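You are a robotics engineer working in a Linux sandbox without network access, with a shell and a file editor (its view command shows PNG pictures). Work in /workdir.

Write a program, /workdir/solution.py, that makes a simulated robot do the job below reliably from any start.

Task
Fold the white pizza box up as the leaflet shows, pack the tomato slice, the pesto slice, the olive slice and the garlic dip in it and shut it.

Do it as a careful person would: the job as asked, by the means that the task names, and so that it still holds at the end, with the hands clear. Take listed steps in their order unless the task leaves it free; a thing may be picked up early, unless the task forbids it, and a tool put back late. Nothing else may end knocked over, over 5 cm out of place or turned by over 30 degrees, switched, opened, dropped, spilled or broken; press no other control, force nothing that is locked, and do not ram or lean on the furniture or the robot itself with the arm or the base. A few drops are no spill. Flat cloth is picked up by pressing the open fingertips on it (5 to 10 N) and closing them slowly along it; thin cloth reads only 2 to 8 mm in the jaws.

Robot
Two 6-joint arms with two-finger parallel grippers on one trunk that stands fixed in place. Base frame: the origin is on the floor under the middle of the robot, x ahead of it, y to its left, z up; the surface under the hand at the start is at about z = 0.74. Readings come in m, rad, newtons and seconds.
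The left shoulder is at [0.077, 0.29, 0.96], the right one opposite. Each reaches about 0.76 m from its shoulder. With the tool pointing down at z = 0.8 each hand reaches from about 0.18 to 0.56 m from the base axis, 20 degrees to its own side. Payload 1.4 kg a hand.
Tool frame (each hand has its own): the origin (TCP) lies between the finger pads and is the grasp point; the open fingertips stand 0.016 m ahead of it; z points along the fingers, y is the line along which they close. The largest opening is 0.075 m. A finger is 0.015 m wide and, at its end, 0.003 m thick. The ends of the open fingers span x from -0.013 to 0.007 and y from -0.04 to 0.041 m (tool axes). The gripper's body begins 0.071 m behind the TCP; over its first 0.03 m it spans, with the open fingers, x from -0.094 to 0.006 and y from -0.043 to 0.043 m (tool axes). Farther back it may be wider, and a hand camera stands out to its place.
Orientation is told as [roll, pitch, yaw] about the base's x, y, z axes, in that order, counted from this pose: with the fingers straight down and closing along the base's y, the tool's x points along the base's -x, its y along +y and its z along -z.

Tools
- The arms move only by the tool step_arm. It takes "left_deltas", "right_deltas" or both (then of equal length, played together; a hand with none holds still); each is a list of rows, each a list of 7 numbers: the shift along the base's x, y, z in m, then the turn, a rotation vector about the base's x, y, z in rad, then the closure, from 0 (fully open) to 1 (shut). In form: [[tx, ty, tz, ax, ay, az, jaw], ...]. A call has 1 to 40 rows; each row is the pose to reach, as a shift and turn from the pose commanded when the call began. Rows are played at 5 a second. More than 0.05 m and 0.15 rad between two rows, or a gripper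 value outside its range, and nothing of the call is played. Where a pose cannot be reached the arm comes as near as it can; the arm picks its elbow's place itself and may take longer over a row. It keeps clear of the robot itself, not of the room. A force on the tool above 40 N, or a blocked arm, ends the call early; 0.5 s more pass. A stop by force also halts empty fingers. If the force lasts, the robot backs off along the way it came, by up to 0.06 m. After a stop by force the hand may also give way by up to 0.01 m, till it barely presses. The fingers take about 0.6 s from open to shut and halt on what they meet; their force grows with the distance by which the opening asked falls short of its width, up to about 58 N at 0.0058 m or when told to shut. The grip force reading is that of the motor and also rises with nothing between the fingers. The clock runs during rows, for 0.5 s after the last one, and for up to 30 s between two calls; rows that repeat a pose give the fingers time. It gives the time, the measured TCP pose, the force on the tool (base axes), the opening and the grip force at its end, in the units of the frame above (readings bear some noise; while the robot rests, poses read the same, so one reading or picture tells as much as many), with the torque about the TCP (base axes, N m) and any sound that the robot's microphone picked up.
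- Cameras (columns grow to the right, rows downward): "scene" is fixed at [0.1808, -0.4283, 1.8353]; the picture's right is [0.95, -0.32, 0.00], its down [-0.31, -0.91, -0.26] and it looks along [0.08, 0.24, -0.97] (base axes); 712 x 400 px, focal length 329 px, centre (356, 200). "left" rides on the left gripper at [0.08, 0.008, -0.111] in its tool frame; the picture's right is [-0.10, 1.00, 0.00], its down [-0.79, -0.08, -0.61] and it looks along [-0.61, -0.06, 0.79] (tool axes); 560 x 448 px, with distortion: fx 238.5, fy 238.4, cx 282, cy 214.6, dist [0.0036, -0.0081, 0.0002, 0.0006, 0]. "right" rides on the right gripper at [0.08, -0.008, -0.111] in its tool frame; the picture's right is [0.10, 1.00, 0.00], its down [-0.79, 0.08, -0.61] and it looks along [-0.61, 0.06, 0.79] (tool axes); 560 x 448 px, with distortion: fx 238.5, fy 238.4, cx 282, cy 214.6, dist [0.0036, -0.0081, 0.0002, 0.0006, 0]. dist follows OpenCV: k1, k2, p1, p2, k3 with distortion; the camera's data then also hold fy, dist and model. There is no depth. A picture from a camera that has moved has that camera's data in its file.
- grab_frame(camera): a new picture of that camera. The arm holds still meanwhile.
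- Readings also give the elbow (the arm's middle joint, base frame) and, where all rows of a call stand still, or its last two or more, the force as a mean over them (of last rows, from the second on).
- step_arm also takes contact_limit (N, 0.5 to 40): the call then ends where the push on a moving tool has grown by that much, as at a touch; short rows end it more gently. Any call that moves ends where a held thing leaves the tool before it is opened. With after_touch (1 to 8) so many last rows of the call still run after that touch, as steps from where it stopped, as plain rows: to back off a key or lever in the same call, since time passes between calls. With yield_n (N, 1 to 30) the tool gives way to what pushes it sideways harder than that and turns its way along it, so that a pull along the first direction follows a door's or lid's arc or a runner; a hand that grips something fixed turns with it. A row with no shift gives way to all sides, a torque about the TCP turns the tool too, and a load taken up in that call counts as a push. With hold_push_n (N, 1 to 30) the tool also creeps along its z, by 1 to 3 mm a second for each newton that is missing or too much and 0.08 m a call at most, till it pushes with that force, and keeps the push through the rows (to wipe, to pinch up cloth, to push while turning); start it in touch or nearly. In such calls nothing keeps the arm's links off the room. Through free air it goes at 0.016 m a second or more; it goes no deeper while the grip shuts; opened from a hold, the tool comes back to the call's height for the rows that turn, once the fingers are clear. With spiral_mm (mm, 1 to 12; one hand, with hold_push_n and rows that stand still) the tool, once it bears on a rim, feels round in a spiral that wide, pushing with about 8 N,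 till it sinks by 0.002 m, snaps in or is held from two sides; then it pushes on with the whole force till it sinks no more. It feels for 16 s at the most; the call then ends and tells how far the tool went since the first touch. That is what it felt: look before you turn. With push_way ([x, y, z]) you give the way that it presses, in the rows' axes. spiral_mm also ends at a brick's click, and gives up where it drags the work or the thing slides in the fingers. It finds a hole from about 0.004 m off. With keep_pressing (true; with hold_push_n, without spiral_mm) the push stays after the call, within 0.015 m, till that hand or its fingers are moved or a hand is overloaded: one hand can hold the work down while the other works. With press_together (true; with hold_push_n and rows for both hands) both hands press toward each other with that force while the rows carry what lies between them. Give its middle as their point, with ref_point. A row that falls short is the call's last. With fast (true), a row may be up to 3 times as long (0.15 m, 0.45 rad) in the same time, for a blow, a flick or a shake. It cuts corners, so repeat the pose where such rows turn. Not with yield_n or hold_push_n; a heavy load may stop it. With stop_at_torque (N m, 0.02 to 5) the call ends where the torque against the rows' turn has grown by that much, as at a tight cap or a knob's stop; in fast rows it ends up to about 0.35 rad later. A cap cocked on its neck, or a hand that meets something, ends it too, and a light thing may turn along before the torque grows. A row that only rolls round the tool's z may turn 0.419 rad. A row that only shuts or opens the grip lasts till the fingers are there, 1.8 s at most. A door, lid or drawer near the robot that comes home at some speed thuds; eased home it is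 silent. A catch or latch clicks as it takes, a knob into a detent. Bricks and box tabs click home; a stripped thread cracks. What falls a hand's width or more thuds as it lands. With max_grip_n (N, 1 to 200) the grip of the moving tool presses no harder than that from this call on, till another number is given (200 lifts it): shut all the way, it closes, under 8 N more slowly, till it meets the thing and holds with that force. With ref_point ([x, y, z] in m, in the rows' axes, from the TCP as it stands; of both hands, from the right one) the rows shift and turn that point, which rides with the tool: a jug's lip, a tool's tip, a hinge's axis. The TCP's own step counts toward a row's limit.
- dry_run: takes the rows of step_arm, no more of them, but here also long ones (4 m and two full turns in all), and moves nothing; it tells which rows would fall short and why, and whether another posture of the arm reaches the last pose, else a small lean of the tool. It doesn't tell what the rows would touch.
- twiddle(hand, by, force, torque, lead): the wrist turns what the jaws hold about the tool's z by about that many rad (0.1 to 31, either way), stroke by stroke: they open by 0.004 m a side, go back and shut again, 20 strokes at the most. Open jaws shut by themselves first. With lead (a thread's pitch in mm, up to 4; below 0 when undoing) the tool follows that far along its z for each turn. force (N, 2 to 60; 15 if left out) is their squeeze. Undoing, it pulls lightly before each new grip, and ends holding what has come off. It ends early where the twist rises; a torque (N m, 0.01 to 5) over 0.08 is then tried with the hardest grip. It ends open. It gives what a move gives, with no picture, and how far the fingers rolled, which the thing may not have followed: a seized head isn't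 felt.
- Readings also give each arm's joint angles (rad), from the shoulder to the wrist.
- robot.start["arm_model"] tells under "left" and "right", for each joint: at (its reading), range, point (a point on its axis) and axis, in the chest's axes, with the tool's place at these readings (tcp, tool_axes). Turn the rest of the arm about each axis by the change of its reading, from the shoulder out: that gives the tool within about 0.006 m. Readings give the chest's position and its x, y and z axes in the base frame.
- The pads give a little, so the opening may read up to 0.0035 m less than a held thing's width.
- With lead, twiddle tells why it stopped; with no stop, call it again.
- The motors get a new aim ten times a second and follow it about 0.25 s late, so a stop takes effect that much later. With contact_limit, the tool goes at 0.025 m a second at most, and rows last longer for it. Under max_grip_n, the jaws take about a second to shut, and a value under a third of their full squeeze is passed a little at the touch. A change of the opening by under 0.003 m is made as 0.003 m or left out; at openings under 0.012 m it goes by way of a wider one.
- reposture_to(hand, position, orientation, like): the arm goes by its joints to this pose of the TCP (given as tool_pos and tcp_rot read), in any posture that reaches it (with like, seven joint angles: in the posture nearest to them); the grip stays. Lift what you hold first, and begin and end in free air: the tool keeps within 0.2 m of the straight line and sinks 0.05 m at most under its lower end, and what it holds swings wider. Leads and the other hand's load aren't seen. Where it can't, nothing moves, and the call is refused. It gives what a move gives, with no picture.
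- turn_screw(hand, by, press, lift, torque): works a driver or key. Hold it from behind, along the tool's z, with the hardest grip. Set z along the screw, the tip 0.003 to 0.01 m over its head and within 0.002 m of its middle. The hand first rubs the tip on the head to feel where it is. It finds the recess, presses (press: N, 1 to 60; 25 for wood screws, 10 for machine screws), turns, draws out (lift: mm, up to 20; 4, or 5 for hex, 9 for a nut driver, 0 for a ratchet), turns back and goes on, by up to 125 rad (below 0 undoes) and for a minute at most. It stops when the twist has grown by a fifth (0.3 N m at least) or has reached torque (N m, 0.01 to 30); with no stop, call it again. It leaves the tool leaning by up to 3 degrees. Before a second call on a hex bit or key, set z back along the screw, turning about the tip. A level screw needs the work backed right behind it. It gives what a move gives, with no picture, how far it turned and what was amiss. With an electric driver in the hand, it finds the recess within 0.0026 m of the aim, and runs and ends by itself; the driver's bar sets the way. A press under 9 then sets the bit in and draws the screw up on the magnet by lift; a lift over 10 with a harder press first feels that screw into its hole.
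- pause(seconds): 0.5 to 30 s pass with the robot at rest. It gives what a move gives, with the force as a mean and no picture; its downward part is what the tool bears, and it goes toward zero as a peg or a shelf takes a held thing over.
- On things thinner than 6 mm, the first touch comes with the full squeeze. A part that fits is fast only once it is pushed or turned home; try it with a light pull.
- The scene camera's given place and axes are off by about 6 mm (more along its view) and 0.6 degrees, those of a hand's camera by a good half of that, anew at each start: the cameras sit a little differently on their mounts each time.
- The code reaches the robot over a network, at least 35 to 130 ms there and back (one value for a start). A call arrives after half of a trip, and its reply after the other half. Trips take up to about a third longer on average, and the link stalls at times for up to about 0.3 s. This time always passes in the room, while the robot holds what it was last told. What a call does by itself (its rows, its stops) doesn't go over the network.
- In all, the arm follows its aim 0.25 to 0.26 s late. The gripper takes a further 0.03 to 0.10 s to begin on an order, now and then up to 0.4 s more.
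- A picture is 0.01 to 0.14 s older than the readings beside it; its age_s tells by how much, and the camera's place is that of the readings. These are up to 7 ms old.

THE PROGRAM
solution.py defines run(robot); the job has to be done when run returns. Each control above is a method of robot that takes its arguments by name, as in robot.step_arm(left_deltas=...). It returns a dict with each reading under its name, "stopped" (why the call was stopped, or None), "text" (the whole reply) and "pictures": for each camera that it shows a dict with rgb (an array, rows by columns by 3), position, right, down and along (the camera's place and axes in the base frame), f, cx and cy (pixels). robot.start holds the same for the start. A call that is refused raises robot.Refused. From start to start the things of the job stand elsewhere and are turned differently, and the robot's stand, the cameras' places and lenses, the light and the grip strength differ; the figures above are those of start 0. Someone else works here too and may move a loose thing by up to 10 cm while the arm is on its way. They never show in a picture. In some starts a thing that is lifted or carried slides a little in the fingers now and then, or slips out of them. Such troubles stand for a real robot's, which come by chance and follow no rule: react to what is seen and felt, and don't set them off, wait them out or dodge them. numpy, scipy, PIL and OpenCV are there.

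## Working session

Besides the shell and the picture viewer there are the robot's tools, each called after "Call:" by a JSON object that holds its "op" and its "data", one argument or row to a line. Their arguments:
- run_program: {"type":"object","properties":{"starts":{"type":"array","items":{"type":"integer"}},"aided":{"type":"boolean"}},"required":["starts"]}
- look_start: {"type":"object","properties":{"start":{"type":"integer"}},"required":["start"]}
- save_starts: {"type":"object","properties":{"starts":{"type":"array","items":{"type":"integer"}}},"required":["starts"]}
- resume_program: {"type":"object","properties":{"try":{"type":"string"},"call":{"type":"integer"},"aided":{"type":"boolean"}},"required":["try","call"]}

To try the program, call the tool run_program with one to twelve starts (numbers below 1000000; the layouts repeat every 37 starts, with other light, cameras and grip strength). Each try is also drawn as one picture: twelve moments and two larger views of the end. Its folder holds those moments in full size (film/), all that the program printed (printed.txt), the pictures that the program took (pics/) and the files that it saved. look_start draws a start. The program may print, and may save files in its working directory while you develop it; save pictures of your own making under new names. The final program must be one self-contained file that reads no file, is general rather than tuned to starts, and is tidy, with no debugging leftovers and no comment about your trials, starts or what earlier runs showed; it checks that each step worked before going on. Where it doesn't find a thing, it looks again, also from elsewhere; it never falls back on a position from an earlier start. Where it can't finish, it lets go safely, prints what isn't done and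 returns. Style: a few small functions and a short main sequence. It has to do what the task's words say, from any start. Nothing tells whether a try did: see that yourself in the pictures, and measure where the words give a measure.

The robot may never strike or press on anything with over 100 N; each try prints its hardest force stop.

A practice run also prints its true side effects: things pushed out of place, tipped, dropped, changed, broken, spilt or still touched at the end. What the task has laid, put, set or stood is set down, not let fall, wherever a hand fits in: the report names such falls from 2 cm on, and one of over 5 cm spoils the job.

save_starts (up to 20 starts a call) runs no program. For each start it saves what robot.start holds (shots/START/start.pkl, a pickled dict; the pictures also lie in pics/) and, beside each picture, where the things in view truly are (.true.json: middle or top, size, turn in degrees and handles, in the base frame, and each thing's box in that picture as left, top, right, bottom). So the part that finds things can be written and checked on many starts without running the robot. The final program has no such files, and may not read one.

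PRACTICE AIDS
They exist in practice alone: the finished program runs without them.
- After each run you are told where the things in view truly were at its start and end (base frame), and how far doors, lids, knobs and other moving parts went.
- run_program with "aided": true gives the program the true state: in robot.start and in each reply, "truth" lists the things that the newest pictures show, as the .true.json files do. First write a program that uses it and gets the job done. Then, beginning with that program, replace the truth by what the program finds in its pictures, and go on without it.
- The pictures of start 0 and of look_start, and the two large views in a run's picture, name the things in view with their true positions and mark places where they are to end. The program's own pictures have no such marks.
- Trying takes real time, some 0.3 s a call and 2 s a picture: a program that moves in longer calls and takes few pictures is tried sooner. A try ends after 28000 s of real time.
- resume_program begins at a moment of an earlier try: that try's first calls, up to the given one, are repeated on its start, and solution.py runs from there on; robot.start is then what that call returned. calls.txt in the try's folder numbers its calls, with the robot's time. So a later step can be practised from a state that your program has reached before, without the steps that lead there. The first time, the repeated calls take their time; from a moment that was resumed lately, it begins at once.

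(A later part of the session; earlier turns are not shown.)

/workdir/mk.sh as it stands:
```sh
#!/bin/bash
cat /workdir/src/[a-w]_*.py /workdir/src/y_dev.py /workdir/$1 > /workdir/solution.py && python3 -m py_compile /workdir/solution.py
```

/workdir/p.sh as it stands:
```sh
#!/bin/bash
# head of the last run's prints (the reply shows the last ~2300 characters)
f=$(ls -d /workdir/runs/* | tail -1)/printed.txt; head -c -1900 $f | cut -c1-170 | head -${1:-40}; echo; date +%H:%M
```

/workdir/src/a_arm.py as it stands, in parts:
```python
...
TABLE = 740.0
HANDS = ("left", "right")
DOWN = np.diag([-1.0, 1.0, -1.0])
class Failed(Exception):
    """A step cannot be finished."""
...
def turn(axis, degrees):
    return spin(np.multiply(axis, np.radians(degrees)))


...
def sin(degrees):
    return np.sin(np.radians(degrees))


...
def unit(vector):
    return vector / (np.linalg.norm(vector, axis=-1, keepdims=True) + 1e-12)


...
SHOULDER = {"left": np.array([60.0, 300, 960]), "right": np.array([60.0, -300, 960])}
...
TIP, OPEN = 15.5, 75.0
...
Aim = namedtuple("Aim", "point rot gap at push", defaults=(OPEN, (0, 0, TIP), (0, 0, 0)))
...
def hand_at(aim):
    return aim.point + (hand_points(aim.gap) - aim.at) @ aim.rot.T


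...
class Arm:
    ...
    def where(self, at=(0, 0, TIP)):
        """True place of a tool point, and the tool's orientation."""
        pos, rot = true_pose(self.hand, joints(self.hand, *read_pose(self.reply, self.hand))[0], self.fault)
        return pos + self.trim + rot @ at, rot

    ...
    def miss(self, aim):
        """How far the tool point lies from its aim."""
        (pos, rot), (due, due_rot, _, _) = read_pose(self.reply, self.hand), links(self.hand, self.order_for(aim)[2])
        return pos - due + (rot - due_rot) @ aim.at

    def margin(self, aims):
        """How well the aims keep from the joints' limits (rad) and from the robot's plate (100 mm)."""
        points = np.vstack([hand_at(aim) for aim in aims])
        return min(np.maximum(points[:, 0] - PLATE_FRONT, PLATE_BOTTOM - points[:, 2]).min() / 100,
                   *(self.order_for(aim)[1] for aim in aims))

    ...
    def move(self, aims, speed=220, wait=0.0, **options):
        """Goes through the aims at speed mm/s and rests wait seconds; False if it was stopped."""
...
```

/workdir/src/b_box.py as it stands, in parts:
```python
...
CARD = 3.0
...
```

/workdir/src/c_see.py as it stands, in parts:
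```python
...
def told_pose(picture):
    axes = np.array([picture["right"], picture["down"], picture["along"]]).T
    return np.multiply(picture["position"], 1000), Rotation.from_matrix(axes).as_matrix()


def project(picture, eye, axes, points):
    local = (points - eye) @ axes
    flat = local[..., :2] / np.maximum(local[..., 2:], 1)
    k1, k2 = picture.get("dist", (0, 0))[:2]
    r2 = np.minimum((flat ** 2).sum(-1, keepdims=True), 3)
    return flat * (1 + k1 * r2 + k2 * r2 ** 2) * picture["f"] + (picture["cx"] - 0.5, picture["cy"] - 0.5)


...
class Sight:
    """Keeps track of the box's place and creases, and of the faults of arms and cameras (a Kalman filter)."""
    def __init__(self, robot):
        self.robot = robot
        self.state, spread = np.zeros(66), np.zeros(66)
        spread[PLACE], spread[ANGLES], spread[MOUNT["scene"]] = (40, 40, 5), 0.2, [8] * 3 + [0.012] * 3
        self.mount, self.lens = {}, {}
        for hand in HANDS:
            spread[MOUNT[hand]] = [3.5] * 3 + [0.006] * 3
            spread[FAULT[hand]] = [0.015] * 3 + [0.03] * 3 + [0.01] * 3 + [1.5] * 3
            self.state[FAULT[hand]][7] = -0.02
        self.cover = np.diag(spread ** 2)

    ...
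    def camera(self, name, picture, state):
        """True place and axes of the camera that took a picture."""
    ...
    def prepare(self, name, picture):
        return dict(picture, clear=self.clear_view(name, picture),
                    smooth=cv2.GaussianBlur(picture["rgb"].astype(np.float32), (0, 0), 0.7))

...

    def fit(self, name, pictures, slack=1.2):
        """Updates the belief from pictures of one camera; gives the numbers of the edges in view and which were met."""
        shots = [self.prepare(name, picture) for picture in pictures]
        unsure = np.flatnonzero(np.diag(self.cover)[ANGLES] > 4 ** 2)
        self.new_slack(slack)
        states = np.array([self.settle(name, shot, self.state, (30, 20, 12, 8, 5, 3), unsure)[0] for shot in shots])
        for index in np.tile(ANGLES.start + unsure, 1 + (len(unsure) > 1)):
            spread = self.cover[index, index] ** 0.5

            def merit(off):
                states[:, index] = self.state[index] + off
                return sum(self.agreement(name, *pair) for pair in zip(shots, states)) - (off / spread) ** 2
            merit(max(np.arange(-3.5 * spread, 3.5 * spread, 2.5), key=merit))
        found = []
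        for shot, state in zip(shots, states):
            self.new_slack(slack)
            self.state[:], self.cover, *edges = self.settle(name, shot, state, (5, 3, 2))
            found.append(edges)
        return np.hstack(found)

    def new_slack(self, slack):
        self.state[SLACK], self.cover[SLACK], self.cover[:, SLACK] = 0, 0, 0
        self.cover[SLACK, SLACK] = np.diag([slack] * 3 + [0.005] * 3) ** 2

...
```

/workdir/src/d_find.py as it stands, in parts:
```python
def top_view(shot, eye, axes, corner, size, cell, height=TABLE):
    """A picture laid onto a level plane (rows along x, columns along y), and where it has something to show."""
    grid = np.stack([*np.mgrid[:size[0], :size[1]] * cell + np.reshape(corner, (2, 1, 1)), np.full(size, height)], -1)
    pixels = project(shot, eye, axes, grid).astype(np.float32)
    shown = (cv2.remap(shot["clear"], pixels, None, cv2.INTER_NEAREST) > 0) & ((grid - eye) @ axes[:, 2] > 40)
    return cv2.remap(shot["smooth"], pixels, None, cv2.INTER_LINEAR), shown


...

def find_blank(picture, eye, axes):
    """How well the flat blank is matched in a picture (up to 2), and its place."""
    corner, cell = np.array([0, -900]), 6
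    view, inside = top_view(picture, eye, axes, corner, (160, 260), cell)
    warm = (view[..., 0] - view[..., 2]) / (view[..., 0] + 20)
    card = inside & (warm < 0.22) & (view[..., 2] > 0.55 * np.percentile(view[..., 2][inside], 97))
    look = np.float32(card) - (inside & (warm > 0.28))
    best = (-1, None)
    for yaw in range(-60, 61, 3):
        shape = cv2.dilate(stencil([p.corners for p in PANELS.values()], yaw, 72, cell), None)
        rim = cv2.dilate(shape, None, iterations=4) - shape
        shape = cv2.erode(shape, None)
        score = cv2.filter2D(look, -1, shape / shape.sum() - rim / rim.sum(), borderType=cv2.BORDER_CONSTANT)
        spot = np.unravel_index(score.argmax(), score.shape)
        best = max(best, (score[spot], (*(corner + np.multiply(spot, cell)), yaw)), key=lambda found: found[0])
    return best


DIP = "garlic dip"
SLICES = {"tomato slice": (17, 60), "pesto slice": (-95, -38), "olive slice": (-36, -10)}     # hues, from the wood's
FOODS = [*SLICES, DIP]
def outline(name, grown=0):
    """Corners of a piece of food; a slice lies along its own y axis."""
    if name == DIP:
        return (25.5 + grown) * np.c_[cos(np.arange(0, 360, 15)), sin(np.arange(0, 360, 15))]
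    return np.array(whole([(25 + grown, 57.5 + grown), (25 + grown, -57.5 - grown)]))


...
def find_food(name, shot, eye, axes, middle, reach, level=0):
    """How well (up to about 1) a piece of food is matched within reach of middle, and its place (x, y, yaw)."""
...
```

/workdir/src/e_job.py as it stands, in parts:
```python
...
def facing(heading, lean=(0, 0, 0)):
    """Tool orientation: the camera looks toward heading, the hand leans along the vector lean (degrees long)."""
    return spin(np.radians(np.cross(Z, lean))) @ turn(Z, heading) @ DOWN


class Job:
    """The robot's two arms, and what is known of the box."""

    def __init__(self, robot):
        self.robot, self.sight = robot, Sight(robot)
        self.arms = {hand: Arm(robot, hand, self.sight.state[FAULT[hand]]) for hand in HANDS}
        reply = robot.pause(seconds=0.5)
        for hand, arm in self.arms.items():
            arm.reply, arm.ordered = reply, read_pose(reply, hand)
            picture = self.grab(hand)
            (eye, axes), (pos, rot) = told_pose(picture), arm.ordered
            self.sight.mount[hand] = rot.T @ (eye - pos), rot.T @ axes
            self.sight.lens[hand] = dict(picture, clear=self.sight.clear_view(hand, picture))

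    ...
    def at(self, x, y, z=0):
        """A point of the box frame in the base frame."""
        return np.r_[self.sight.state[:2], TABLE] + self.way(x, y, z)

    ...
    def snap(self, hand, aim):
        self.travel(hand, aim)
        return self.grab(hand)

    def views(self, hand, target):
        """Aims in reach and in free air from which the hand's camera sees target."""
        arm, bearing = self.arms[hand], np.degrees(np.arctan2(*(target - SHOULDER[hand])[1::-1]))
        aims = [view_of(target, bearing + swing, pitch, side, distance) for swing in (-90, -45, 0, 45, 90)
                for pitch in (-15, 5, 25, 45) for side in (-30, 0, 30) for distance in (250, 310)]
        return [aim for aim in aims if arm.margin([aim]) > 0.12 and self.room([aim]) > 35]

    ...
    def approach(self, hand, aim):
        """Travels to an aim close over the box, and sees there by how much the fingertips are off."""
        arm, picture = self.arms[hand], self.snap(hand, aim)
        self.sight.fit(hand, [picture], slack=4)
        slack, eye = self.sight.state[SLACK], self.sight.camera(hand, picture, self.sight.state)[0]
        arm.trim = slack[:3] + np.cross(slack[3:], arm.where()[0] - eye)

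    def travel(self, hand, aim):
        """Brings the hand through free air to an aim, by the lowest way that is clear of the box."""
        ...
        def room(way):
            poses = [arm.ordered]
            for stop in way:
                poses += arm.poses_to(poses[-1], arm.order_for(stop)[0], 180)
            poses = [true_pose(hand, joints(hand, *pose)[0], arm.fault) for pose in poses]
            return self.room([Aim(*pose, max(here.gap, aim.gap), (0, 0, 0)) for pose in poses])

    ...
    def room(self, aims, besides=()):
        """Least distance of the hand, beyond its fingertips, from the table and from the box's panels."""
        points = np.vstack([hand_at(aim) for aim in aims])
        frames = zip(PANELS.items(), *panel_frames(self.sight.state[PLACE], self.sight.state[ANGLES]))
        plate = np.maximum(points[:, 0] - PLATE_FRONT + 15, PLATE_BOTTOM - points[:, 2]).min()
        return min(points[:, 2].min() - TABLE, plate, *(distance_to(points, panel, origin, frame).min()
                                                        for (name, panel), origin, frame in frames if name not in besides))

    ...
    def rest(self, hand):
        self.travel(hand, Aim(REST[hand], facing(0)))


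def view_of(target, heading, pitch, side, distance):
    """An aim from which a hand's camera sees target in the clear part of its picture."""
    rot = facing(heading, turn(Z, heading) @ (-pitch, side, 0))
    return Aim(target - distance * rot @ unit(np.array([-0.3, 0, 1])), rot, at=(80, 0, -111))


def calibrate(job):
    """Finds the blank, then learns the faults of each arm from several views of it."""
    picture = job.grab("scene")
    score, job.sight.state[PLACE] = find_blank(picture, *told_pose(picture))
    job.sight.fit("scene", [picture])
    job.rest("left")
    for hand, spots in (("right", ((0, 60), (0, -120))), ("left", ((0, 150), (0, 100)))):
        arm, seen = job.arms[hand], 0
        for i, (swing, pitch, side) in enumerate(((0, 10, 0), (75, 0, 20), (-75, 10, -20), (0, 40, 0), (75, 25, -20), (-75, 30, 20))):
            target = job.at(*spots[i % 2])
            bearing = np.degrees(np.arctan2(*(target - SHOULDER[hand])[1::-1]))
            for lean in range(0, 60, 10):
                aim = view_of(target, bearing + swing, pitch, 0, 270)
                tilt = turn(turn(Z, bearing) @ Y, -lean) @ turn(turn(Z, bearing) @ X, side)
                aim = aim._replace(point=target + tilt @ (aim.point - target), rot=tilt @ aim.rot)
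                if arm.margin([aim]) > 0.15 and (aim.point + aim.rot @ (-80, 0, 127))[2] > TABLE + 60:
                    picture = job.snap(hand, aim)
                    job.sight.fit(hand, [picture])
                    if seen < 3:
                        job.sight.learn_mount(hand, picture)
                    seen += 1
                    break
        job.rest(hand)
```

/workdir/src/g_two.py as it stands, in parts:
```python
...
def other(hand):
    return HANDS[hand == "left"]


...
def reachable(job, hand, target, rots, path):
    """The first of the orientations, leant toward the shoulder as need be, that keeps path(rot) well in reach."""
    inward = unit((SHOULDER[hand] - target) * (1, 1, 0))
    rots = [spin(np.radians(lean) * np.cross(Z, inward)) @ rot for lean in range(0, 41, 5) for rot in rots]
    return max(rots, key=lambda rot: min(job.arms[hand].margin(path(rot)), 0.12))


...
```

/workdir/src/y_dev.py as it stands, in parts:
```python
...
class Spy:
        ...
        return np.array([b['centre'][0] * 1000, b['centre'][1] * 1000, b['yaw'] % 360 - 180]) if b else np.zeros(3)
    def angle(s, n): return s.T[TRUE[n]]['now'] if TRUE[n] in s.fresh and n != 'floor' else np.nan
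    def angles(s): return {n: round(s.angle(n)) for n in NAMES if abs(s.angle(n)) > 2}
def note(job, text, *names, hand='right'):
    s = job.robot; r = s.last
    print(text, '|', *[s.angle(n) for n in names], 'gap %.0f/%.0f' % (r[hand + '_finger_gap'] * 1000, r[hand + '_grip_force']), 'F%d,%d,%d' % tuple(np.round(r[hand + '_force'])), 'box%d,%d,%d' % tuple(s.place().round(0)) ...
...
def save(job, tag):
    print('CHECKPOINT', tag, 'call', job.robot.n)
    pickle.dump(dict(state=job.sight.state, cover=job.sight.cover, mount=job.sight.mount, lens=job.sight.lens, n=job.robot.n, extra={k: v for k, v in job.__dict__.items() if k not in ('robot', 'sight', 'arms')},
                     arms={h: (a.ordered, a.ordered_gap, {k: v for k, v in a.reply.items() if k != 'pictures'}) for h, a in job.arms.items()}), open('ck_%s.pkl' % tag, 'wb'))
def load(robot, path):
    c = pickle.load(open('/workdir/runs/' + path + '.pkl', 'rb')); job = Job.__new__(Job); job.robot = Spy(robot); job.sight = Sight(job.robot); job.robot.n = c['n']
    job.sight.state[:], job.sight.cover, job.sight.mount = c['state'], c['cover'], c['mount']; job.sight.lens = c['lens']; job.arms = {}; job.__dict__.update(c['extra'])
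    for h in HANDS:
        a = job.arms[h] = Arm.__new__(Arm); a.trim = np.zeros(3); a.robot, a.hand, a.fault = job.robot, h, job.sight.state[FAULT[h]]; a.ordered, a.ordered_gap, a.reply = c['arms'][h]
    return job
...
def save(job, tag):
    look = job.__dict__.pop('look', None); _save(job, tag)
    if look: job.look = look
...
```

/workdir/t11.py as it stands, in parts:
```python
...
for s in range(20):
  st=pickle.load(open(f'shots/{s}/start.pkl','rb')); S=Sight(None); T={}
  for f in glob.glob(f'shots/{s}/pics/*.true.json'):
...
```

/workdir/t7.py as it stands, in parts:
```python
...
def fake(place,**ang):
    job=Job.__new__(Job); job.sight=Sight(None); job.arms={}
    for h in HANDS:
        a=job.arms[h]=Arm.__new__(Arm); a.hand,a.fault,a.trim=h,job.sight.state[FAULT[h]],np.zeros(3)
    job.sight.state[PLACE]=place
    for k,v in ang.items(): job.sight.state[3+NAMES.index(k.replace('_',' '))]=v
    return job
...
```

View /workdir/v/lay.png

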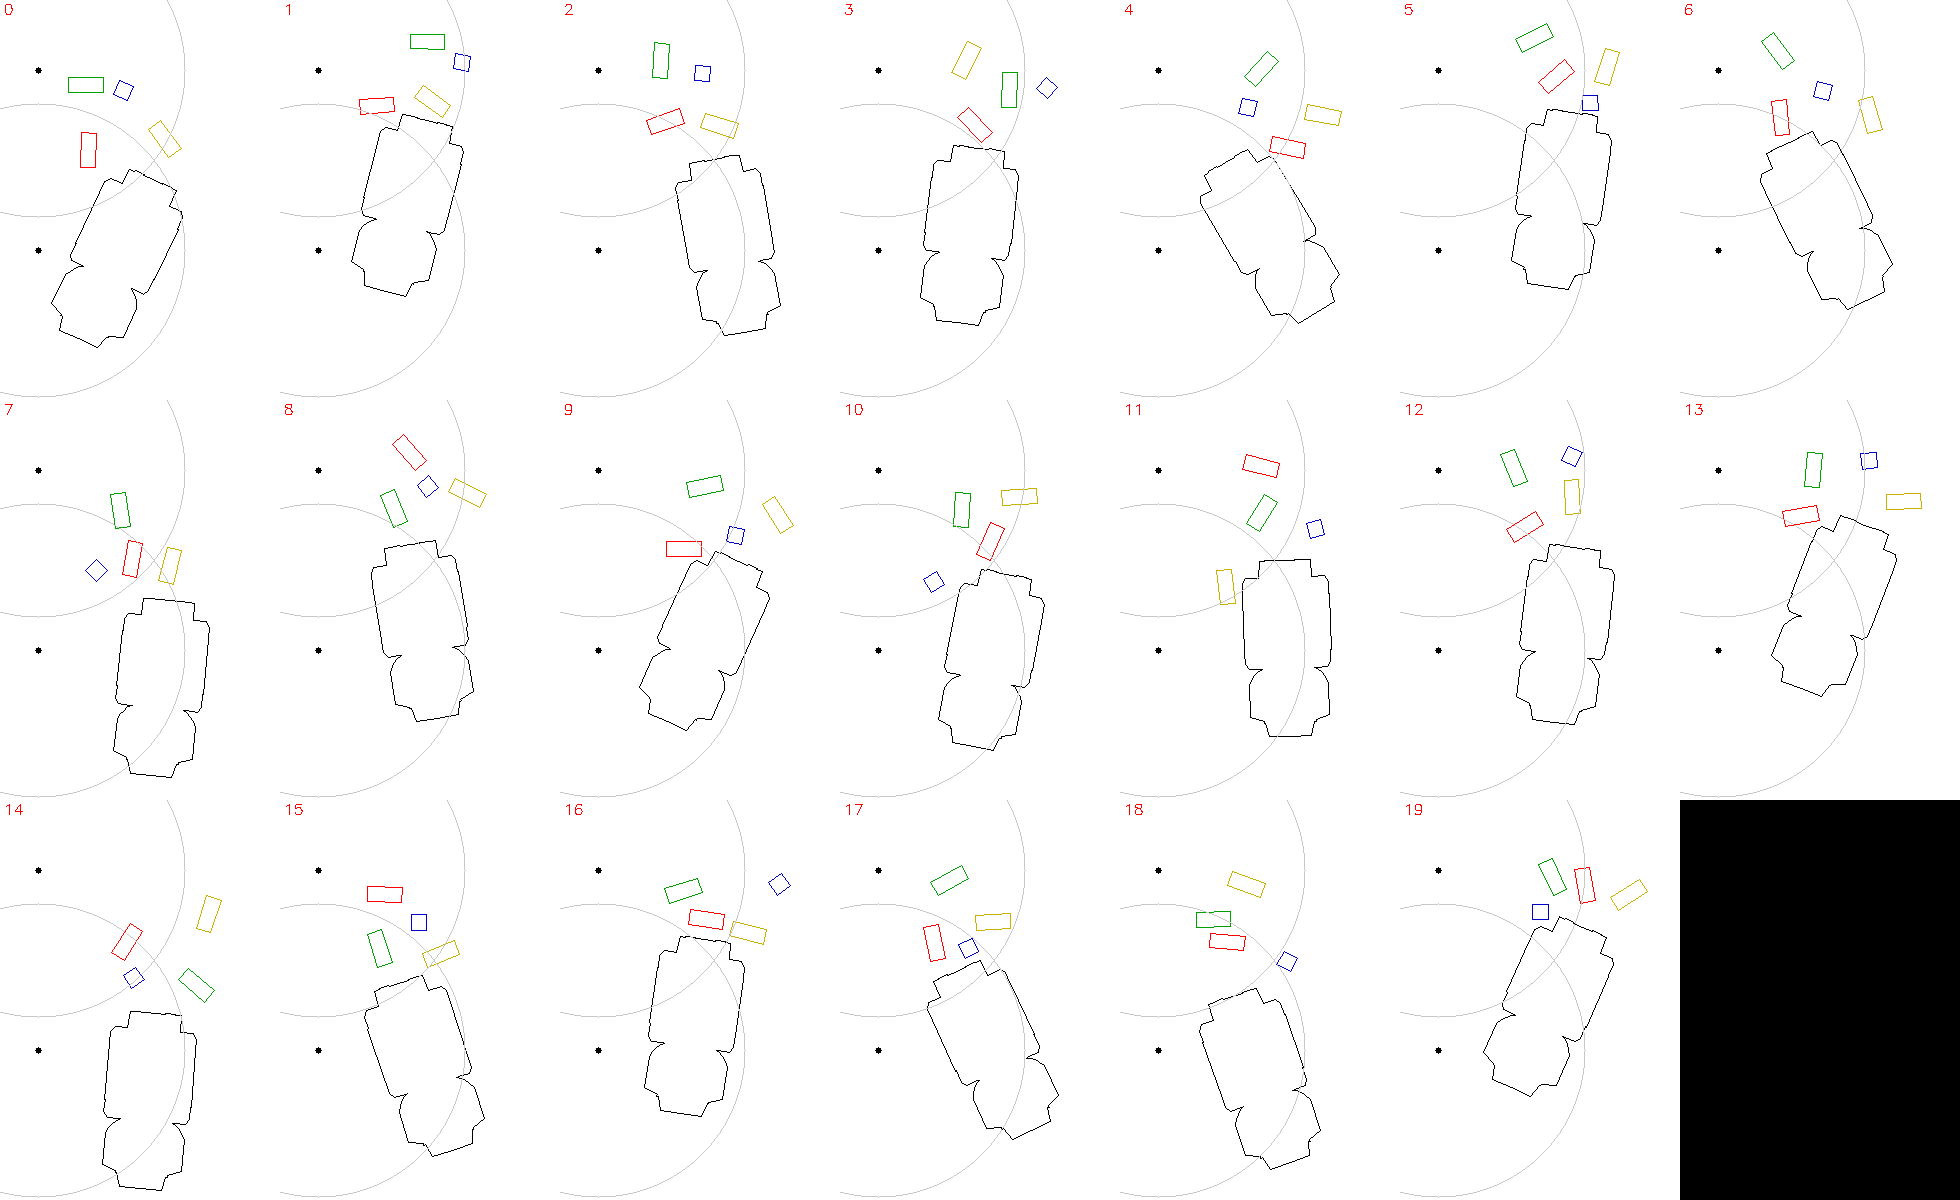

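```bash
cd /workdir; cat > t12.py <<'E'
from t7 import *
ims=[]
for s in range(20):
    st=pickle.load(open(f'shots/{s}/start.pkl','rb')); S=Sight(None); p=st['pictures']['scene']
    shot=S.prepare('scene',p); v,sh=top_view(shot,*told_pose(p),(50,-800),(130,220),7)
    v=np.uint8(v*sh[...,None]).copy()
    P=lambda x,y:(int((y+800)/7),int((x-50)/7))
    cv2.rectangle(v,P(275,190),P(600,395),(0,0,255),1); cv2.putText(v,str(s),(2,12),0,0.45,(255,255,0),1)
    ims.append(v)
M=np.vstack([np.hstack(ims[i*5:i*5+5]) for i in range(4)]); cv2.imwrite('v/a.png',M[...,::-1])
E
python3 t12.py
```

```text
(no output)
```

View /workdir/v/a.png

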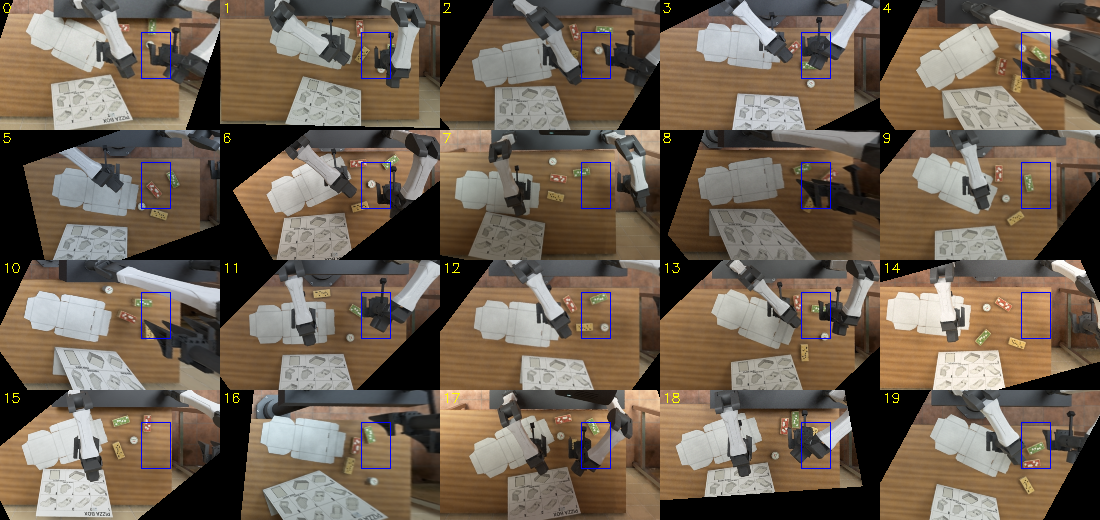

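```bash
cd /workdir; cat > src/h_food.py <<'E'


# ---------------------------------------------------------------- the food

# The hand leans toward its camera by tilt and to its right by roll, and grips `along` ahead of the food's middle.
Grip = namedtuple("Grip", "tilt along roll")
ANY_GRIP = [Grip(tilt, along, roll) for roll in (0, 8, -8) for along in (0, -15, 15) for tilt in (15, 0, 30, 42, -15)]
PLACES = [(0, -70, 0, 0), (53.7, -28, 0, 14), (-53.7, -28, 0, -14), (0, 19.5, -24, 0)]      # in the box: X, Y, along, roll
ASIDE = 188                                                                                  # food beyond this y is out of the way


def food_points(name, place):
    """Points all over the top of a piece of food."""
    corners = outline(name)
    rim = np.vstack(np.linspace(corners, np.roll(corners, -1, 0), 1 if name == DIP else 15, endpoint=False))
    flat = np.vstack([rim * share for share in (1, 0.7, 0.4, 0.1)]) @ turn(Z, place[2])[:2, :2].T + place[:2]
    return np.c_[flat, np.full(len(flat), TABLE + 22)]


def food_room(job, name, points):
    """Least distance of points from the pieces of food other than this one."""
    others = [food_points(*food) for food in job.foods.items() if food[0] != name]
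    return cdist(np.maximum(points, (-1e4, -1e4, TABLE + 22)), np.vstack([*others, np.zeros(3)])).min()


def spot_food(job, hand, picture, name, middle, reach, level=0):
    """Score above the least that is believed, and place of a piece of food in a picture."""
    score, place = find_food(name, job.sight.prepare(hand, picture), *job.sight.camera(hand, picture, job.sight.state),
                             middle, reach, level)
    return score - (0.78 if name == DIP else 0.62), place


def survey(job, names):
    """Looks over the table from one place after another, till it has seen these pieces of food."""
    best = dict.fromkeys(names, 0)
    for x, y in ((430, 260), (430, 40), (580, 170), (280, 130), (300, 380), (500, 400), (300, -80), (540, -100)) * 2:
        target = np.array([x, y, TABLE])
        aim = max(job.views("left", target), key=lambda aim: aim.point[2] - 100 * abs(aim.rot[1, 0]))
        picture = job.snap("left", aim)
        job.sight.new_slack(1.2)
        for name in names:
            score, place = spot_food(job, "left", picture, name, target, 250)
            if score > best[name]:
                best[name], job.foods[name] = score, place
        if min(best.values()) > 0:
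            return
    raise Failed(f"the {min(best, key=best.get)} is not to be seen")


def still_there(job, hand, name, aim):
    """Looks at a piece of food from close by; False if it has to be planned for anew."""
    picture, old = job.snap(hand, aim), job.foods[name]
    job.sight.new_slack(1.2)
    score, new = job.foods[name] = spot_food(job, hand, picture, name, old, 110)
    job.foods[name] = new
    note(job, f'close {name} {score:.2f} {new - old} err {new - job.robot.food(name)}', hand=hand)
    if score < 0:
        survey(job, [name])
    return score >= 0 and np.hypot(*(new - old)[:2]) < 15 and (name == DIP or abs(sin(new[2] - old[2])) < 0.15)


def hand_on(spot, grip, height=0.0, gap=0.0):
    """The hand round food that lies at spot (x, y, the hand's heading), or height above it."""
    frame, rise = turn(Z, spot[2]), 4.5 + 6 * abs(sin(grip.tilt)) + 33 * abs(sin(grip.roll))
    return Aim([*spot[:2], TABLE + rise + height] + frame @ X * (grip.along + 7 * sin(grip.tilt)),
               frame @ turn(X, grip.roll) @ turn(Y, -grip.tilt) @ DOWN, gap)


def carry_path(job, spot, goal, grip):
    """Aims that carry food level from spot to goal, no higher than the other food and the box's walls ask."""
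    spots = np.linspace(spot, goal, 9)
    high = 72 if job.sight.angle("front wall") > 45 else 35
    return [hand_on(stop, grip, np.interp(np.hypot(*(stop - job.place)[:2]), (200, 250), (high, 35))) for stop in spots]


def plan_carry(job, name, grips, goals):
    """The first spot, grip and goal with which the left hand can carry a piece of food, or None."""
    arm, (x, y, yaw) = job.arms["left"], job.foods[name]
    headings = range(-150, 121, 30) if name == DIP else [(yaw + turned + 200) % 360 - 200 for turned in (90, -90)]
    for grip in grips:
        for spot in sorted(((x, y, heading) for heading in headings), key=lambda spot: abs(spot[2] + 60)):
            aims = [hand_on(spot, grip, height, 68) for height in (0, 60)]
            if arm.margin(aims) > 0.06 and job.room(aims) > 8 and food_room(job, name, hand_at(aims[0])) > 3:
                for goal in goals:
                    if arm.margin(carry_path(job, spot, goal, grip) + [hand_on(goal, grip)]) > 0.04:
                        return np.array(spot), grip, np.array(goal, float)
    return None


def fetch(job, name, spot, grip, goal):
    """Takes a piece of food and brings it over goal; False if it has moved or is not held any more."""
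    arm = job.arms["left"]
    if not still_there(job, "left", name, hand_on(spot, grip, 60, OPEN)):
        return False
    x, y, yaw = job.foods[name]
    spot = x, y, spot[2] + (name != DIP) * ((yaw - spot[2]) % 180 - 90)
    arm.move([hand_on(spot, grip, 30, 68), hand_on(spot, grip, 0, 68)], speed=90, wait=0.2)
    arm.move([hand_on(spot, grip)], wait=2.4, max_grip_n=4)
    note(job, f'grip {grip} miss {arm.miss(hand_on(spot, grip))}', hand='left')
    if 42 < arm.gap < 55 and arm.move(carry_path(job, spot, goal, grip), speed=150, wait=0.2) and arm.gap > 42:
        return True
    point, rot = arm.where()
    arm.move([Aim(point, rot, 68)] * 3 + [Aim(np.r_[point[:2], max(point[2], TABLE + 70)], rot, 68)], speed=120)
    survey(job, [name])
    return False


def set_down(job, name, goal, grip, level=0):
    arm = job.arms["left"]
    arm.move([hand_on(goal, grip, level + height) for height in (60 if level else 30, 12)], speed=90)
    arm.move([hand_on(goal, grip, level)], speed=40, wait=0.2)
    note(job, f'down miss {arm.miss(hand_on(goal, grip, level))} {job.robot.food(name, True)}', hand='left')
    arm.move([hand_on(goal, grip, level, 58)] * 4 + [hand_on(goal, grip, level + 25, 58)], speed=50)
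    arm.move([hand_on(goal, grip, 75, 58)], speed=120)
    job.foods[name] = goal + (0, 0, 90)


def slide(job, name):
    """Draws a piece of food that no grip reaches toward the middle of the table, under a light press."""
    middle = np.r_[job.foods[name][:2], TABLE + (22 if name == DIP else 18)]
    pulls = [turn(Z, swing) @ unit((400, 200, middle[2]) - middle) * length for length in (70, 40) for swing in (0, 35, -35, 70, -70)]
    pull = max(pulls, key=lambda pull: min(food_room(job, name, food_points(name, job.foods[name]) + pull), 25))

    def path(rot, middle):
        spot = middle + 12 * unit(pull)
        return [Aim(spot + share * pull + height * Z, rot, gap, (4, 0, TIP), -push * Z) for share, height, gap, push in
                ((0, 45, OPEN, 0), (0, 15, 16, 0), (0, 0, 16, 0), (0, 0, 16, 3), (1, 0, 16, 3), (1, 3, 16, 0), (1, 45, 16, 0))]

    rots = {hand: reachable(job, hand, middle, [facing(bearing(hand, middle) + swing) for swing in (0, 90, -90)],
                            lambda rot: path(rot, middle)) for hand in HANDS}
    hand = max(HANDS, key=lambda hand: min(job.arms[hand].margin(path(rots[hand], middle)), 0.05))
    job.rest(other(hand))
    if still_there(job, hand, name, path(rots[hand], middle)[0]):
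        aims = path(rots[hand], np.r_[job.foods[name][:2], middle[2]])
        job.arms[hand].move(aims[1:2] * 3 + aims[2:5], speed=50)
        note(job, f'slid {pull} {job.robot.food(name, True)} miss {job.arms[hand].miss(aims[4])}', hand=hand)
        job.arms[hand].move(aims[5:], speed=50)
        job.foods[name] = job.foods[name] + pull
    job.rest("right")


def park(job, names):
    """Tries to move one of these pieces to a free place beside the work, where it is easy to take."""
    for name in names:
        goals = [(x, y, heading) for y in (250, 290, 330) for heading in (-90, 0, 90) for x in range(290, 550, 10)
                 if food_room(job, name, food_points(name, (x, y, heading + 90))) > 26]
        plan = plan_carry(job, name, ANY_GRIP, goals)
        if plan:
            if fetch(job, name, *plan):
                set_down(job, name, plan[2], plan[1])
            return
    slide(job, names[0])


def clear_table(job):
    survey(job, FOODS)
    for _ in range(16):
        stray = [name for name in FOODS if food_points(name, job.foods[name])[:, 1].min() < ASIDE]
        if not stray:
            return
        park(job, sorted(stray, key=lambda name: -job.foods[name][1]))
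    raise Failed("the food is still in the way")


def pack(job, name, x, y, along, roll):
    """Sets a piece of food down at its place in the box."""
    arm = job.arms["left"]

    def goal():
        return np.r_[job.at(x, y)[:2], job.yaw - 90]

    for _ in range(8):
        plan = plan_carry(job, name, [Grip(tilt, along, 0) for tilt in (25, 18)], [goal()])
        if not plan:
            park(job, [name])
        elif fetch(job, name, *plan):
            grip = plan[1]
            job.sight.load = food_points(name, goal() + (0, 0, 90)) + 68 * Z
            picture = job.approach("left", hand_on(goal(), grip, 72))
            score, place = spot_food(job, "left", picture, name, goal(), 30, 72)
            off = place[:2] - (arm.where()[0] - hand_on((0, 0, goal()[2]), grip).point)[:2]
            job.sight.load = None
            note(job, f'held {score:.2f} off {off} {(place[2] - job.yaw + 90) % 180 - 90:.1f} trim {arm.trim}', hand='left')
            set_down(job, name, goal() - np.r_[off, 0] * (score > -0.1), grip._replace(roll=roll), CARD)
            note(job, f'{name} at {job.robot.food(name, True)}', hand='left')
            return
    raise Failed(f"the {name} is not packed")
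E
python3 - <<'E'
import re
p='/workdir/src/h_food.py'; s=open(p).read()
s=s.replace("    score, new = job.foods[name] = spot_food(job, hand, picture, name, old, 110)\n","    score, new = spot_food(job, hand, picture, name, old, 110)\n")
open(p,'w').write(s)
p='/workdir/src/e_job.py'; s=open(p).read()
s=s.replace('''class Job:
    """The robot's two arms, and what is known of the box."""

    def __init__(self, robot):
        self.robot, self.sight = robot, Sight(robot)
''','''def bearing(hand, target):
    return np.degrees(np.arctan2(*(target - SHOULDER[hand])[1::-1]))


class Job:
    """The robot's two arms, and what is known of the box and of the food."""

    def __init__(self, robot):
        self.robot, self.sight, self.foods = robot, Sight(robot), {}
''')
s=s.replace('''        arm, bearing = self.arms[hand], np.degrees(np.arctan2(*(target - SHOULDER[hand])[1::-1]))
        aims = [view_of(target, bearing + swing, pitch, side, distance) for swing in (-90, -45, 0, 45, 90)
                for pitch in (-15, 5, 25, 45) for side in (-30, 0, 30) for distance in (250, 310)]
        return [aim for aim in aims if arm.margin([aim]) > 0.12 and self.room([aim]) > 35]''','''        aims = [view_of(target, bearing(hand, target) + swing, pitch, side, distance) for swing in (-90, -45, 0, 45, 90)
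                for pitch in (-15, 5, 25, 45) for side in (-30, 0, 30) for distance in (250, 310)]
        return [aim for aim in aims if self.arms[hand].margin([aim]) > 0.12 and self.room([aim]) > 45]''')
s=s.replace('''        arm.trim = slack[:3] + np.cross(slack[3:], arm.where()[0] - eye)
''','''        arm.trim = slack[:3] + np.cross(slack[3:], arm.where()[0] - eye)
        return picture
''')
s=s.replace("find_blank(picture, *told_pose(picture))","find_blank(job.sight.prepare(\"scene\", picture), *told_pose(picture))")
s=s.replace('''            bearing = np.degrees(np.arctan2(*(target - SHOULDER[hand])[1::-1]))
            for lean in range(0, 60, 10):
                aim = view_of(target, bearing + swing, pitch, 0, 270)
                tilt = turn(turn(Z, bearing) @ Y, -lean) @ turn(turn(Z, bearing) @ X, side)''','''            ahead = bearing(hand, target)
            for lean in range(0, 60, 10):
                aim = view_of(target, ahead + swing, pitch, 0, 270)
                tilt = turn(turn(Z, ahead) @ Y, -lean) @ turn(turn(Z, ahead) @ X, side)''')
open(p,'w').write(s)
p='/workdir/src/d_find.py'; s=open(p).read()
s=s.replace("def find_blank(picture, eye, axes):","def find_blank(shot, eye, axes):").replace("top_view(picture, eye, axes, corner, (160, 260), cell)","top_view(shot, eye, axes, corner, (160, 260), cell)")
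open(p,'w').write(s)
p='/workdir/src/c_see.py'; s=open(p).read()
s=s.replace("        self.mount, self.lens = {}, {}\n","        self.mount, self.lens = {}, {}\n        self.load = None             # points on the food that the left hand holds\n")
s=s.replace('''        shots = [self.prepare(name, picture) for picture in pictures]
''','''        shots = [self.prepare(name, picture) for picture in pictures]
        if self.load is not None:
            hull = cv2.convexHull(np.int32(project(shots[0], *self.camera(name, shots[0], self.state), self.load)))
            cv2.polylines(cv2.fillConvexPoly(shots[0]["clear"], hull, 0), [hull], True, 0, 60)
''')
open(p,'w').write(s)
p='/workdir/src/y_dev.py'; s=open(p).read()
s=s.replace("    def angle(s, n):","""    def food(s, n, box=False):
        t = s.T.get(n)
        if not t: return np.zeros(3)
        c = np.array(t['centre']) * 1000; b = s.place()
        if box: return np.r_[turn(Z, -b[2]) @ (c - (b[0], b[1], 740)), (t['yaw'] - b[2] + 90) % 180 - 90, t.get('tilt', 0)]
        return np.array([c[0], c[1], t['yaw'] % 180])
    def angle(s, n):""")
s=s.replace("job.arms = {}; job.__dict__","job.arms = {}; job.foods = {}; job.__dict__")
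open(p,'w').write(s)
E
cat > t13.py <<'E'
from t7 import *
np.set_printoptions(precision=2,suppress=True,linewidth=170)
ang=dict(far_side=89,near_side=89,front_wall=90,wall_top=88,inner_wall=92,far_front_ear=90,near_front_ear=90,far_back_ear=88,near_back_ear=88,back_wall=21,far_wing=87,near_wing=87,flap=80)
for place in ((375,-95,4),(385,-103,0),(395,-115,-3)):
  job=fake(place,**ang); job.foods={}
  for x,y,al,ro in PLACES:
    row=''
    for tilt in (12,18,25,30):
        goal=np.r_[job.at(x,y)[:2],job.yaw-90]; g=Grip(tilt,al,ro)
        aims=[hand_on(goal,g,h,58) for h in np.arange(3,75,4)]
        row+='  %5.2f %5.2f %4.1f'%(job.arms['left'].margin(aims),job.arms['left'].margin([hand_on(goal,g._replace(roll=0),72)]),job.room(aims))
    print(place,x,y,row)
E
python3 t13.py
```

```text
(375, -95, 4) 0 -70   -0.33 -0.33  7.2  -0.11 -0.11  8.6   0.16  0.16 10.4   0.35  0.34 11.9
(375, -95, 4) 53.7 -28    0.07 -0.29  6.9   0.28 -0.11  6.6   0.52  0.16  6.3   0.69  0.33  5.6
(375, -95, 4) -53.7 -28   -0.11  0.28  6.9   0.19  0.51  6.6   0.45  0.78  6.3   0.65  0.94  5.6
(375, -95, 4) 0 19.5    0.58  0.58 21.2   0.76  0.76 20.7   0.94  0.93 20.0   1.06  1.06 16.1
(385, -103, 0) 0 -70   -0.43 -0.43  7.2  -0.21 -0.21  8.6   0.04  0.04 10.4   0.22  0.22 11.9
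(385, -103, 0) 53.7 -28   -0.11 -0.43  6.9   0.16 -0.24  6.6   0.39 -0.11  6.3   0.55  0.15  5.6
(385, -103, 0) -53.7 -28   -0.15  0.20  6.9   0.06  0.42  6.6   0.31  0.68  6.3   0.49  0.86  5.6
(385, -103, 0) 0 19.5    0.44  0.43 21.2   0.63  0.62 20.7   0.85  0.85 20.0   0.98  0.98 16.1
(395, -115, -3) 0 -70   -0.56 -0.56  7.2  -0.35 -0.35  8.6  -0.11 -0.11 10.4   0.06  0.06 11.9
(395, -115, -3) 53.7 -28   -0.19 -0.60  6.9   0.01 -0.41  6.6   0.23 -0.19  6.3   0.38 -0.11  5.6
(395, -115, -3) -53.7 -28   -0.30  0.08  6.9  -0.11  0.29  6.6   0.14  0.54  6.3   0.32  0.72  5.6
(395, -115, -3) 0 19.5    0.27  0.26 21.2   0.45  0.44 20.7   0.66  0.65 20.0   0.81  0.80 16.1
```

```bash
cd /workdir; sed -i 's/for tilt in (25, 18)\]/for tilt in (30, 25, 34)]/' src/h_food.py; cat > x2.py <<'E'
def run(robot):
    job=load(robot,'062_start8/ck_lid'); job.rest('right')
    survey(job,FOODS); print({n[:3]:job.foods[n]-job.robot.food(n) for n in FOODS})
    for name,place in zip([DIP,*SLICES],PLACES):
        pack(job,name,*place)
    job.rest('left'); save(job,'packed')
    for n in FOODS: print(n, job.robot.food(n,True))
E
./mk.sh x2.py
```

```text
(no output)
```

Call:
{"op": "resume_program", "data": {
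  "try": "062_start8",
  "call": 331,
  "aided": true
}}

```text
start 8: the program ran to its end; ended at 1122 s after 96 calls; force stops 0; side effects: none; picture: runs/063_start8/film.png
truly, at the start (base frame, m): white pizza box middle [0.399, -0.154, 0.741], turned -171.0 degrees; tomato slice middle [0.366, 0.359, 0.749], turned 42.0 degrees; white pizza box inside top [0.399, -0.156, 0.743], turned -171.0 degrees; pesto slice middle [0.314, 0.171, 0.749], turned 22.0 degrees; olive slice middle [0.558, 0.223, 0.749], turned 63.0 degrees; garlic dip middle [0.426, 0.245, 0.751], turned -50.0 degrees; white pizza box right front ear middle [0.263, -0.052, 0.741], turned to -0.0 degrees (shut 90.0, open 0.0); white pizza box front wall middle [0.38, -0.032, 0.741], turned to -0.0 degrees (shut 90.0, open 0.0); white pizza box wall top middle [0.375, -0.003, 0.741], turned to -0.0 degrees (shut 90.0, open 0.0); white pizza box right side middle [0.282, -0.173, 0.741], turned to 0.0 degrees (shut 90.0, open 0.0); white pizza box inner wall middle [0.371, 0.026, 0.741], turned to -0.0 degrees (shut 90.0, open 0.0); white pizza box left front ear middle [0.497, -0.015, 0.741], turned to -0.0 degrees (shut 90.0, open 0.0); white pizza box left side middle [0.516, -0.136, 0.741], turned to 0.0 degrees (shut 90.0, open 0.0); white pizza box right back ear middle [0.302, -0.294, 0.741], turned to 0.0 degrees (shut 90.0, open 0.0); white pizza box back wall middle [0.418, -0.276, 0.741], turned to -0.0 degrees (shut 90.0, open 0.0); white pizza box left back ear middle [0.535, -0.257, 0.741], turned to 0.0 degrees (shut 90.0, open 0.0)
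truly, at the end (base frame, m): white pizza box middle [0.376, -0.106, 0.741], turned -180.0 degrees; tomato slice middle [0.43, -0.129, 0.752], turned 0.0 degrees; white pizza box inside top [0.376, -0.107, 0.743], turned -180.0 degrees; pesto slice middle [0.321, -0.126, 0.752], turned 4.0 degrees; olive slice middle [0.375, -0.075, 0.752], turned 0.0 degrees; garlic dip middle [0.377, -0.174, 0.754], turned -79.0 degrees; white pizza box lid flap middle [0.379, -0.42, 0.844], turned to 80.2 degrees (shut 90.0, open 0.0); white pizza box right lid wing middle [0.29, -0.335, 0.812], turned to 87.5 degrees (shut 90.0, open 0.0); white pizza box lid middle [0.378, -0.338, 0.791], turned to -1.7 degrees (shut 90.0, open 0.0); white pizza box left lid wing middle [0.466, -0.334, 0.812], turned to 87.2 degrees (shut 90.0, open 0.0); white pizza box right back ear middle [0.315, -0.201, 0.768], turned to 87.4 degrees (shut 90.0, open 0.0); white pizza box back wall middle [0.377, -0.227, 0.751], turned to 21.3 degrees (shut 90.0, open 0.0); white pizza box left back ear middle [0.44, -0.199, 0.768], turned to 87.7 degrees (shut 90.0, open 0.0); white pizza box right side middle [0.285, -0.106, 0.768], turned to 89.6 degrees (shut 90.0, open 0.0); white pizza box wall top middle [0.376, -0.012, 0.795], turned to 87.1 degrees (shut 90.0, open 0.0); white pizza box front wall middle [0.376, -0.009, 0.768], turned to 89.5 degrees (shut 90.0, open 0.0)
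truly, parts that move: white pizza box right front ear turns from 90 (shut) to 0 (open) degrees: -0 at the start, -0 to 89.6 on the way, 89.6 at the end; white pizza box front wall turns from 90 (shut) to 0 (open) degrees: -0 at the start, -0 to 89.5 on the way, 89.5 at the end; white pizza box wall top turns from 90 (shut) to 0 (open) degrees: -0 at the start, -0 to 87.5 on the way, 87.1 at the end; white pizza box right side turns from 90 (shut) to 0 (open) degrees: 0 at the start, 0 to 89.6 on the way, 89.6 at the end; white pizza box inner wall turns from 90 (shut) to 0 (open) degrees: -0 at the start, -0 to 92.1 on the way, 92.1 at the end; white pizza box left front ear turns from 90 (shut) to 0 (open) degrees: -0 at the start, -0 to 89.6 on the way, 89.6 at the end; white pizza box left side turns from 90 (shut) to 0 (open) degrees: 0 at the start, 0 to 89.2 on the way, 89.2 at the end; white pizza box right back ear turns from 90 (shut) to 0 (open) degrees: 0 at the start, 0 to 87.4 on the way, 87.4 at the end
 [   5.2    1.5 -130. ] | gap 75/0 F2,-1,0 box376,-106,0 
grip Grip(tilt=30, along=0, roll=0) miss [ 0.8 -1.5  0.1] | gap 50/6 F1,0,0 box376,-106,0 
held -0.32 off [  1.4 -22.3] -0.9 trim [-0.1  0.2  0.6] | gap 50/6 F-1,1,0 box376,-106,0 
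down miss [-0.6 -0.2  2. ] [  1. -68.  17. -79.   0.] | gap 50/6 F0,0,0 box376,-106,0 
garlic dip at [  1. -68.  14. -79.   0.] | gap 58/0 F1,1,-2 box376,-106,0 
close tomato slice 0.13 [ 0.8 -1.7 -1. ] err [ 5.7 -0.3  1. ] | gap 73/0 F2,1,-1 box376,-106,0 
grip Grip(tilt=30, along=0, roll=0) miss [-0.6 -1.   0.5] | gap 43/3 F-1,0,0 box376,-106,0 
held -0.00 off [0.5 0.7] 0.1 trim [ 0.5 -0.5  0.6] | gap 43/3 F-2,2,-1 box376,-106,0 
down miss [-1.4  1.  -0.2] [ 52. -23.  20.   0.  13.] | gap 43/3 F-1,2,1 box376,-106,0 
tomato slice at [ 54. -23.  12.   0.   0.] | gap 58/0 F0,2,-2 box376,-106,0 
(resync [ 2.1 -4.3 -2.4]) close pesto slice -0.14 [-26.6  49.4  -1. ] err [5.4 1.3 0. ] | gap 75/0 F0,0,-1 box376,-106,0 
(resync [-2.   2.3  3.3]) close pesto slice 0.14 [ 1.4 -0.2 -1. ] err [5.8 0.5 0. ] | gap 75/0 F1,0,0 box376,-106,0 
grip Grip(tilt=30, along=0, roll=0) miss [-0.4  0.7 -0.6] | gap 42/5 F0,0,-1 box376,-106,0 
(resync [-0.8  1.2 -3.4]) close pesto slice 0.13 [ 2.1 -1.1 -1. ] err [5.3 0.7 0. ] | gap 74/0 F0,-1,-1 box376,-106,0 
grip Grip(tilt=30, along=0, roll=0) miss [0.5 0.4 3.6] | gap 42/5 F0,0,0 box376,-106,0 
(resync [ 0.4 -0.5  3.1]) close pesto slice 0.14 [ 1.1  1.1 -1. ] err [5.4 0.5 0. ] | gap 74/0 F1,-1,0 box376,-106,0 
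grip Grip(tilt=30, along=0, roll=0) miss [ 0.2  1.3 -1. ] | gap 43/4 F0,-1,1 box376,-106,0 
held -0.01 off [ 0.5 -5.2] 3.1 trim [ 0.8 -0.5  0.2] | gap 42/4 F-1,2,-1 box376,-106,0 
down miss [ 1.1  2.  -0.5] [-51. -20.  22.   1.  14.] | gap 43/4 F0,1,1 box376,-106,0 
pesto slice at [-53. -20.  12.   1.   0.] | gap 58/0 F-3,2,-1 box376,-106,0 
close olive slice 0.17 [ 1.3 -6.4  1. ] err [11.8 -3.2  0. ] | gap 73/0 F1,-1,0 box376,-106,0 
grip Grip(tilt=30, along=-24, roll=0) miss [-0.2  1.  -0.6] | gap 44/3 F-1,0,1 box376,-106,0 
(resync [ 1.6  3.4 -0.2]) held -0.04 off [ 1.1 -8.3] 0.1 trim [ 0.6  1.5 -0.4] | gap 44/2 F1,-1,-1 box376,-106,0 
down miss [-0.4 -4.9  2.4] [-1. 30. 14.  0.  2.] | gap 44/3 F0,0,1 box376,-106,0 
olive slice at [-1. 31. 12.  0.  0.] | gap 58/0 F0,-1,0 box376,-106,0 
(resync [ 0.3 -3.3 -0.5]) CHECKPOINT packed call 427
tomato slice [ 54. -23.  12.   0.   0.]
pesto slice [-55. -20.  12.   4.   0.]
olive slice [-1. 31. 12.  0.  0.]
garlic dip [  1. -68.  14. -79.   0.]
```

```bash
cd /workdir; ./p.sh 8; ls runs/063_start8/pics | tail -22; cat mont.py | head -20
```

```text
{'tom': array([5. , 1.4, 2. ]), 'pes': array([3.9, 2. , 2. ]), 'oli': array([10.5,  3.2, -1. ]), 'gar': array([   5. ,    0.2, -130. ])}
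close garlic dip 0.40 [0.2 1.3 0. ] err [   5.2    1.5 -130. ] | gap 75/0 F2,-1,0 box376,-106,0 
grip Grip(tilt=30, along=0, roll=0) miss [ 0.8 -1.5  0.1] | gap 50/6 F1,0,0 box376,-106,0 
held -0.32 off [  1.4 -22.3] -0.9 trim [-0.1  0.2  0.6] | gap 50/6 F-1,1,0 box376,-106,0 
down miss [-0.6 -0.2  2. ] [  1. -68.  17. -79.   0.] | gap 50/6 F0,0,0 box376,-106,0 
garlic dip at [  1. -68.  14. -79.   0.] | gap 58/0 F1,1,-2 box376,-106,0 
close tomato slice 0.13 [ 0.8 -1.7 -1. ] err [ 5.7 -0.3  1. ] | gap 73/0 F2,1,-1 box376,-106,0 
grip Grip(tilt=30, along=0, roll=0) miss [-0.6 -1.   0.5] | gap 43/3 F-1,0,0 box376,-106,0 

19:09
445_left.json
445_left.png
448_left.json
448_left.png
450_left.json
450_left.png
456_left.json
456_left.png
458_left.json
458_left.png
461_left.json
461_left.png
463_left.json
463_left.png
465_left.json
465_left.png
470_left.json
470_left.png
476_left.json
476_left.png
482_left.json
482_left.png
import sys,cv2,numpy as np
out=sys.argv[1]; cols=int(sys.argv[2]); sc=float(sys.argv[3]); fs=sys.argv[4:]
ims=[]
for f in fs:
    im=cv2.imread(f); im=cv2.resize(im,None,fx=sc,fy=sc,interpolation=cv2.INTER_CUBIC if sc>1 else cv2.INTER_AREA)
    cv2.putText(im,f.split('/')[-1],(3,14),0,0.5,(0,0,255),1); ims.append(im)
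H=max(i.shape[0] for i in ims);W=max(i.shape[1] for i in ims)
rows=(len(ims)+cols-1)//cols
M=np.zeros((rows*H,cols*W,3),np.uint8)
for k,i in enumerate(ims): M[k//cols*H:k//cols*H+i.shape[0],k%cols*W:k%cols*W+i.shape[1]]=i
cv2.imwrite(out,M)
```

```bash
cd /workdir; ls runs/063_start8/pics/*.png | tail -22 | xargs -n1 basename | tr '\n' ' '; P=runs/063_start8/pics; python3 mont.py v/a.png 3 0.8 $(ls $P/*_left.png | tail -17 | sed -n '2,5p;16,17p')
```

```text
405_left.png 411_left.png 417_left.png 424_left.png 427_left.png 429_left.png 431_left.png 433_left.png 435_left.png 441_left.png 443_left.png 445_left.png 448_left.png 450_left.png 456_left.png 458_left.png 461_left.png 463_left.png 465_left.png 470_left.png 476_left.png 482_left.png 
```

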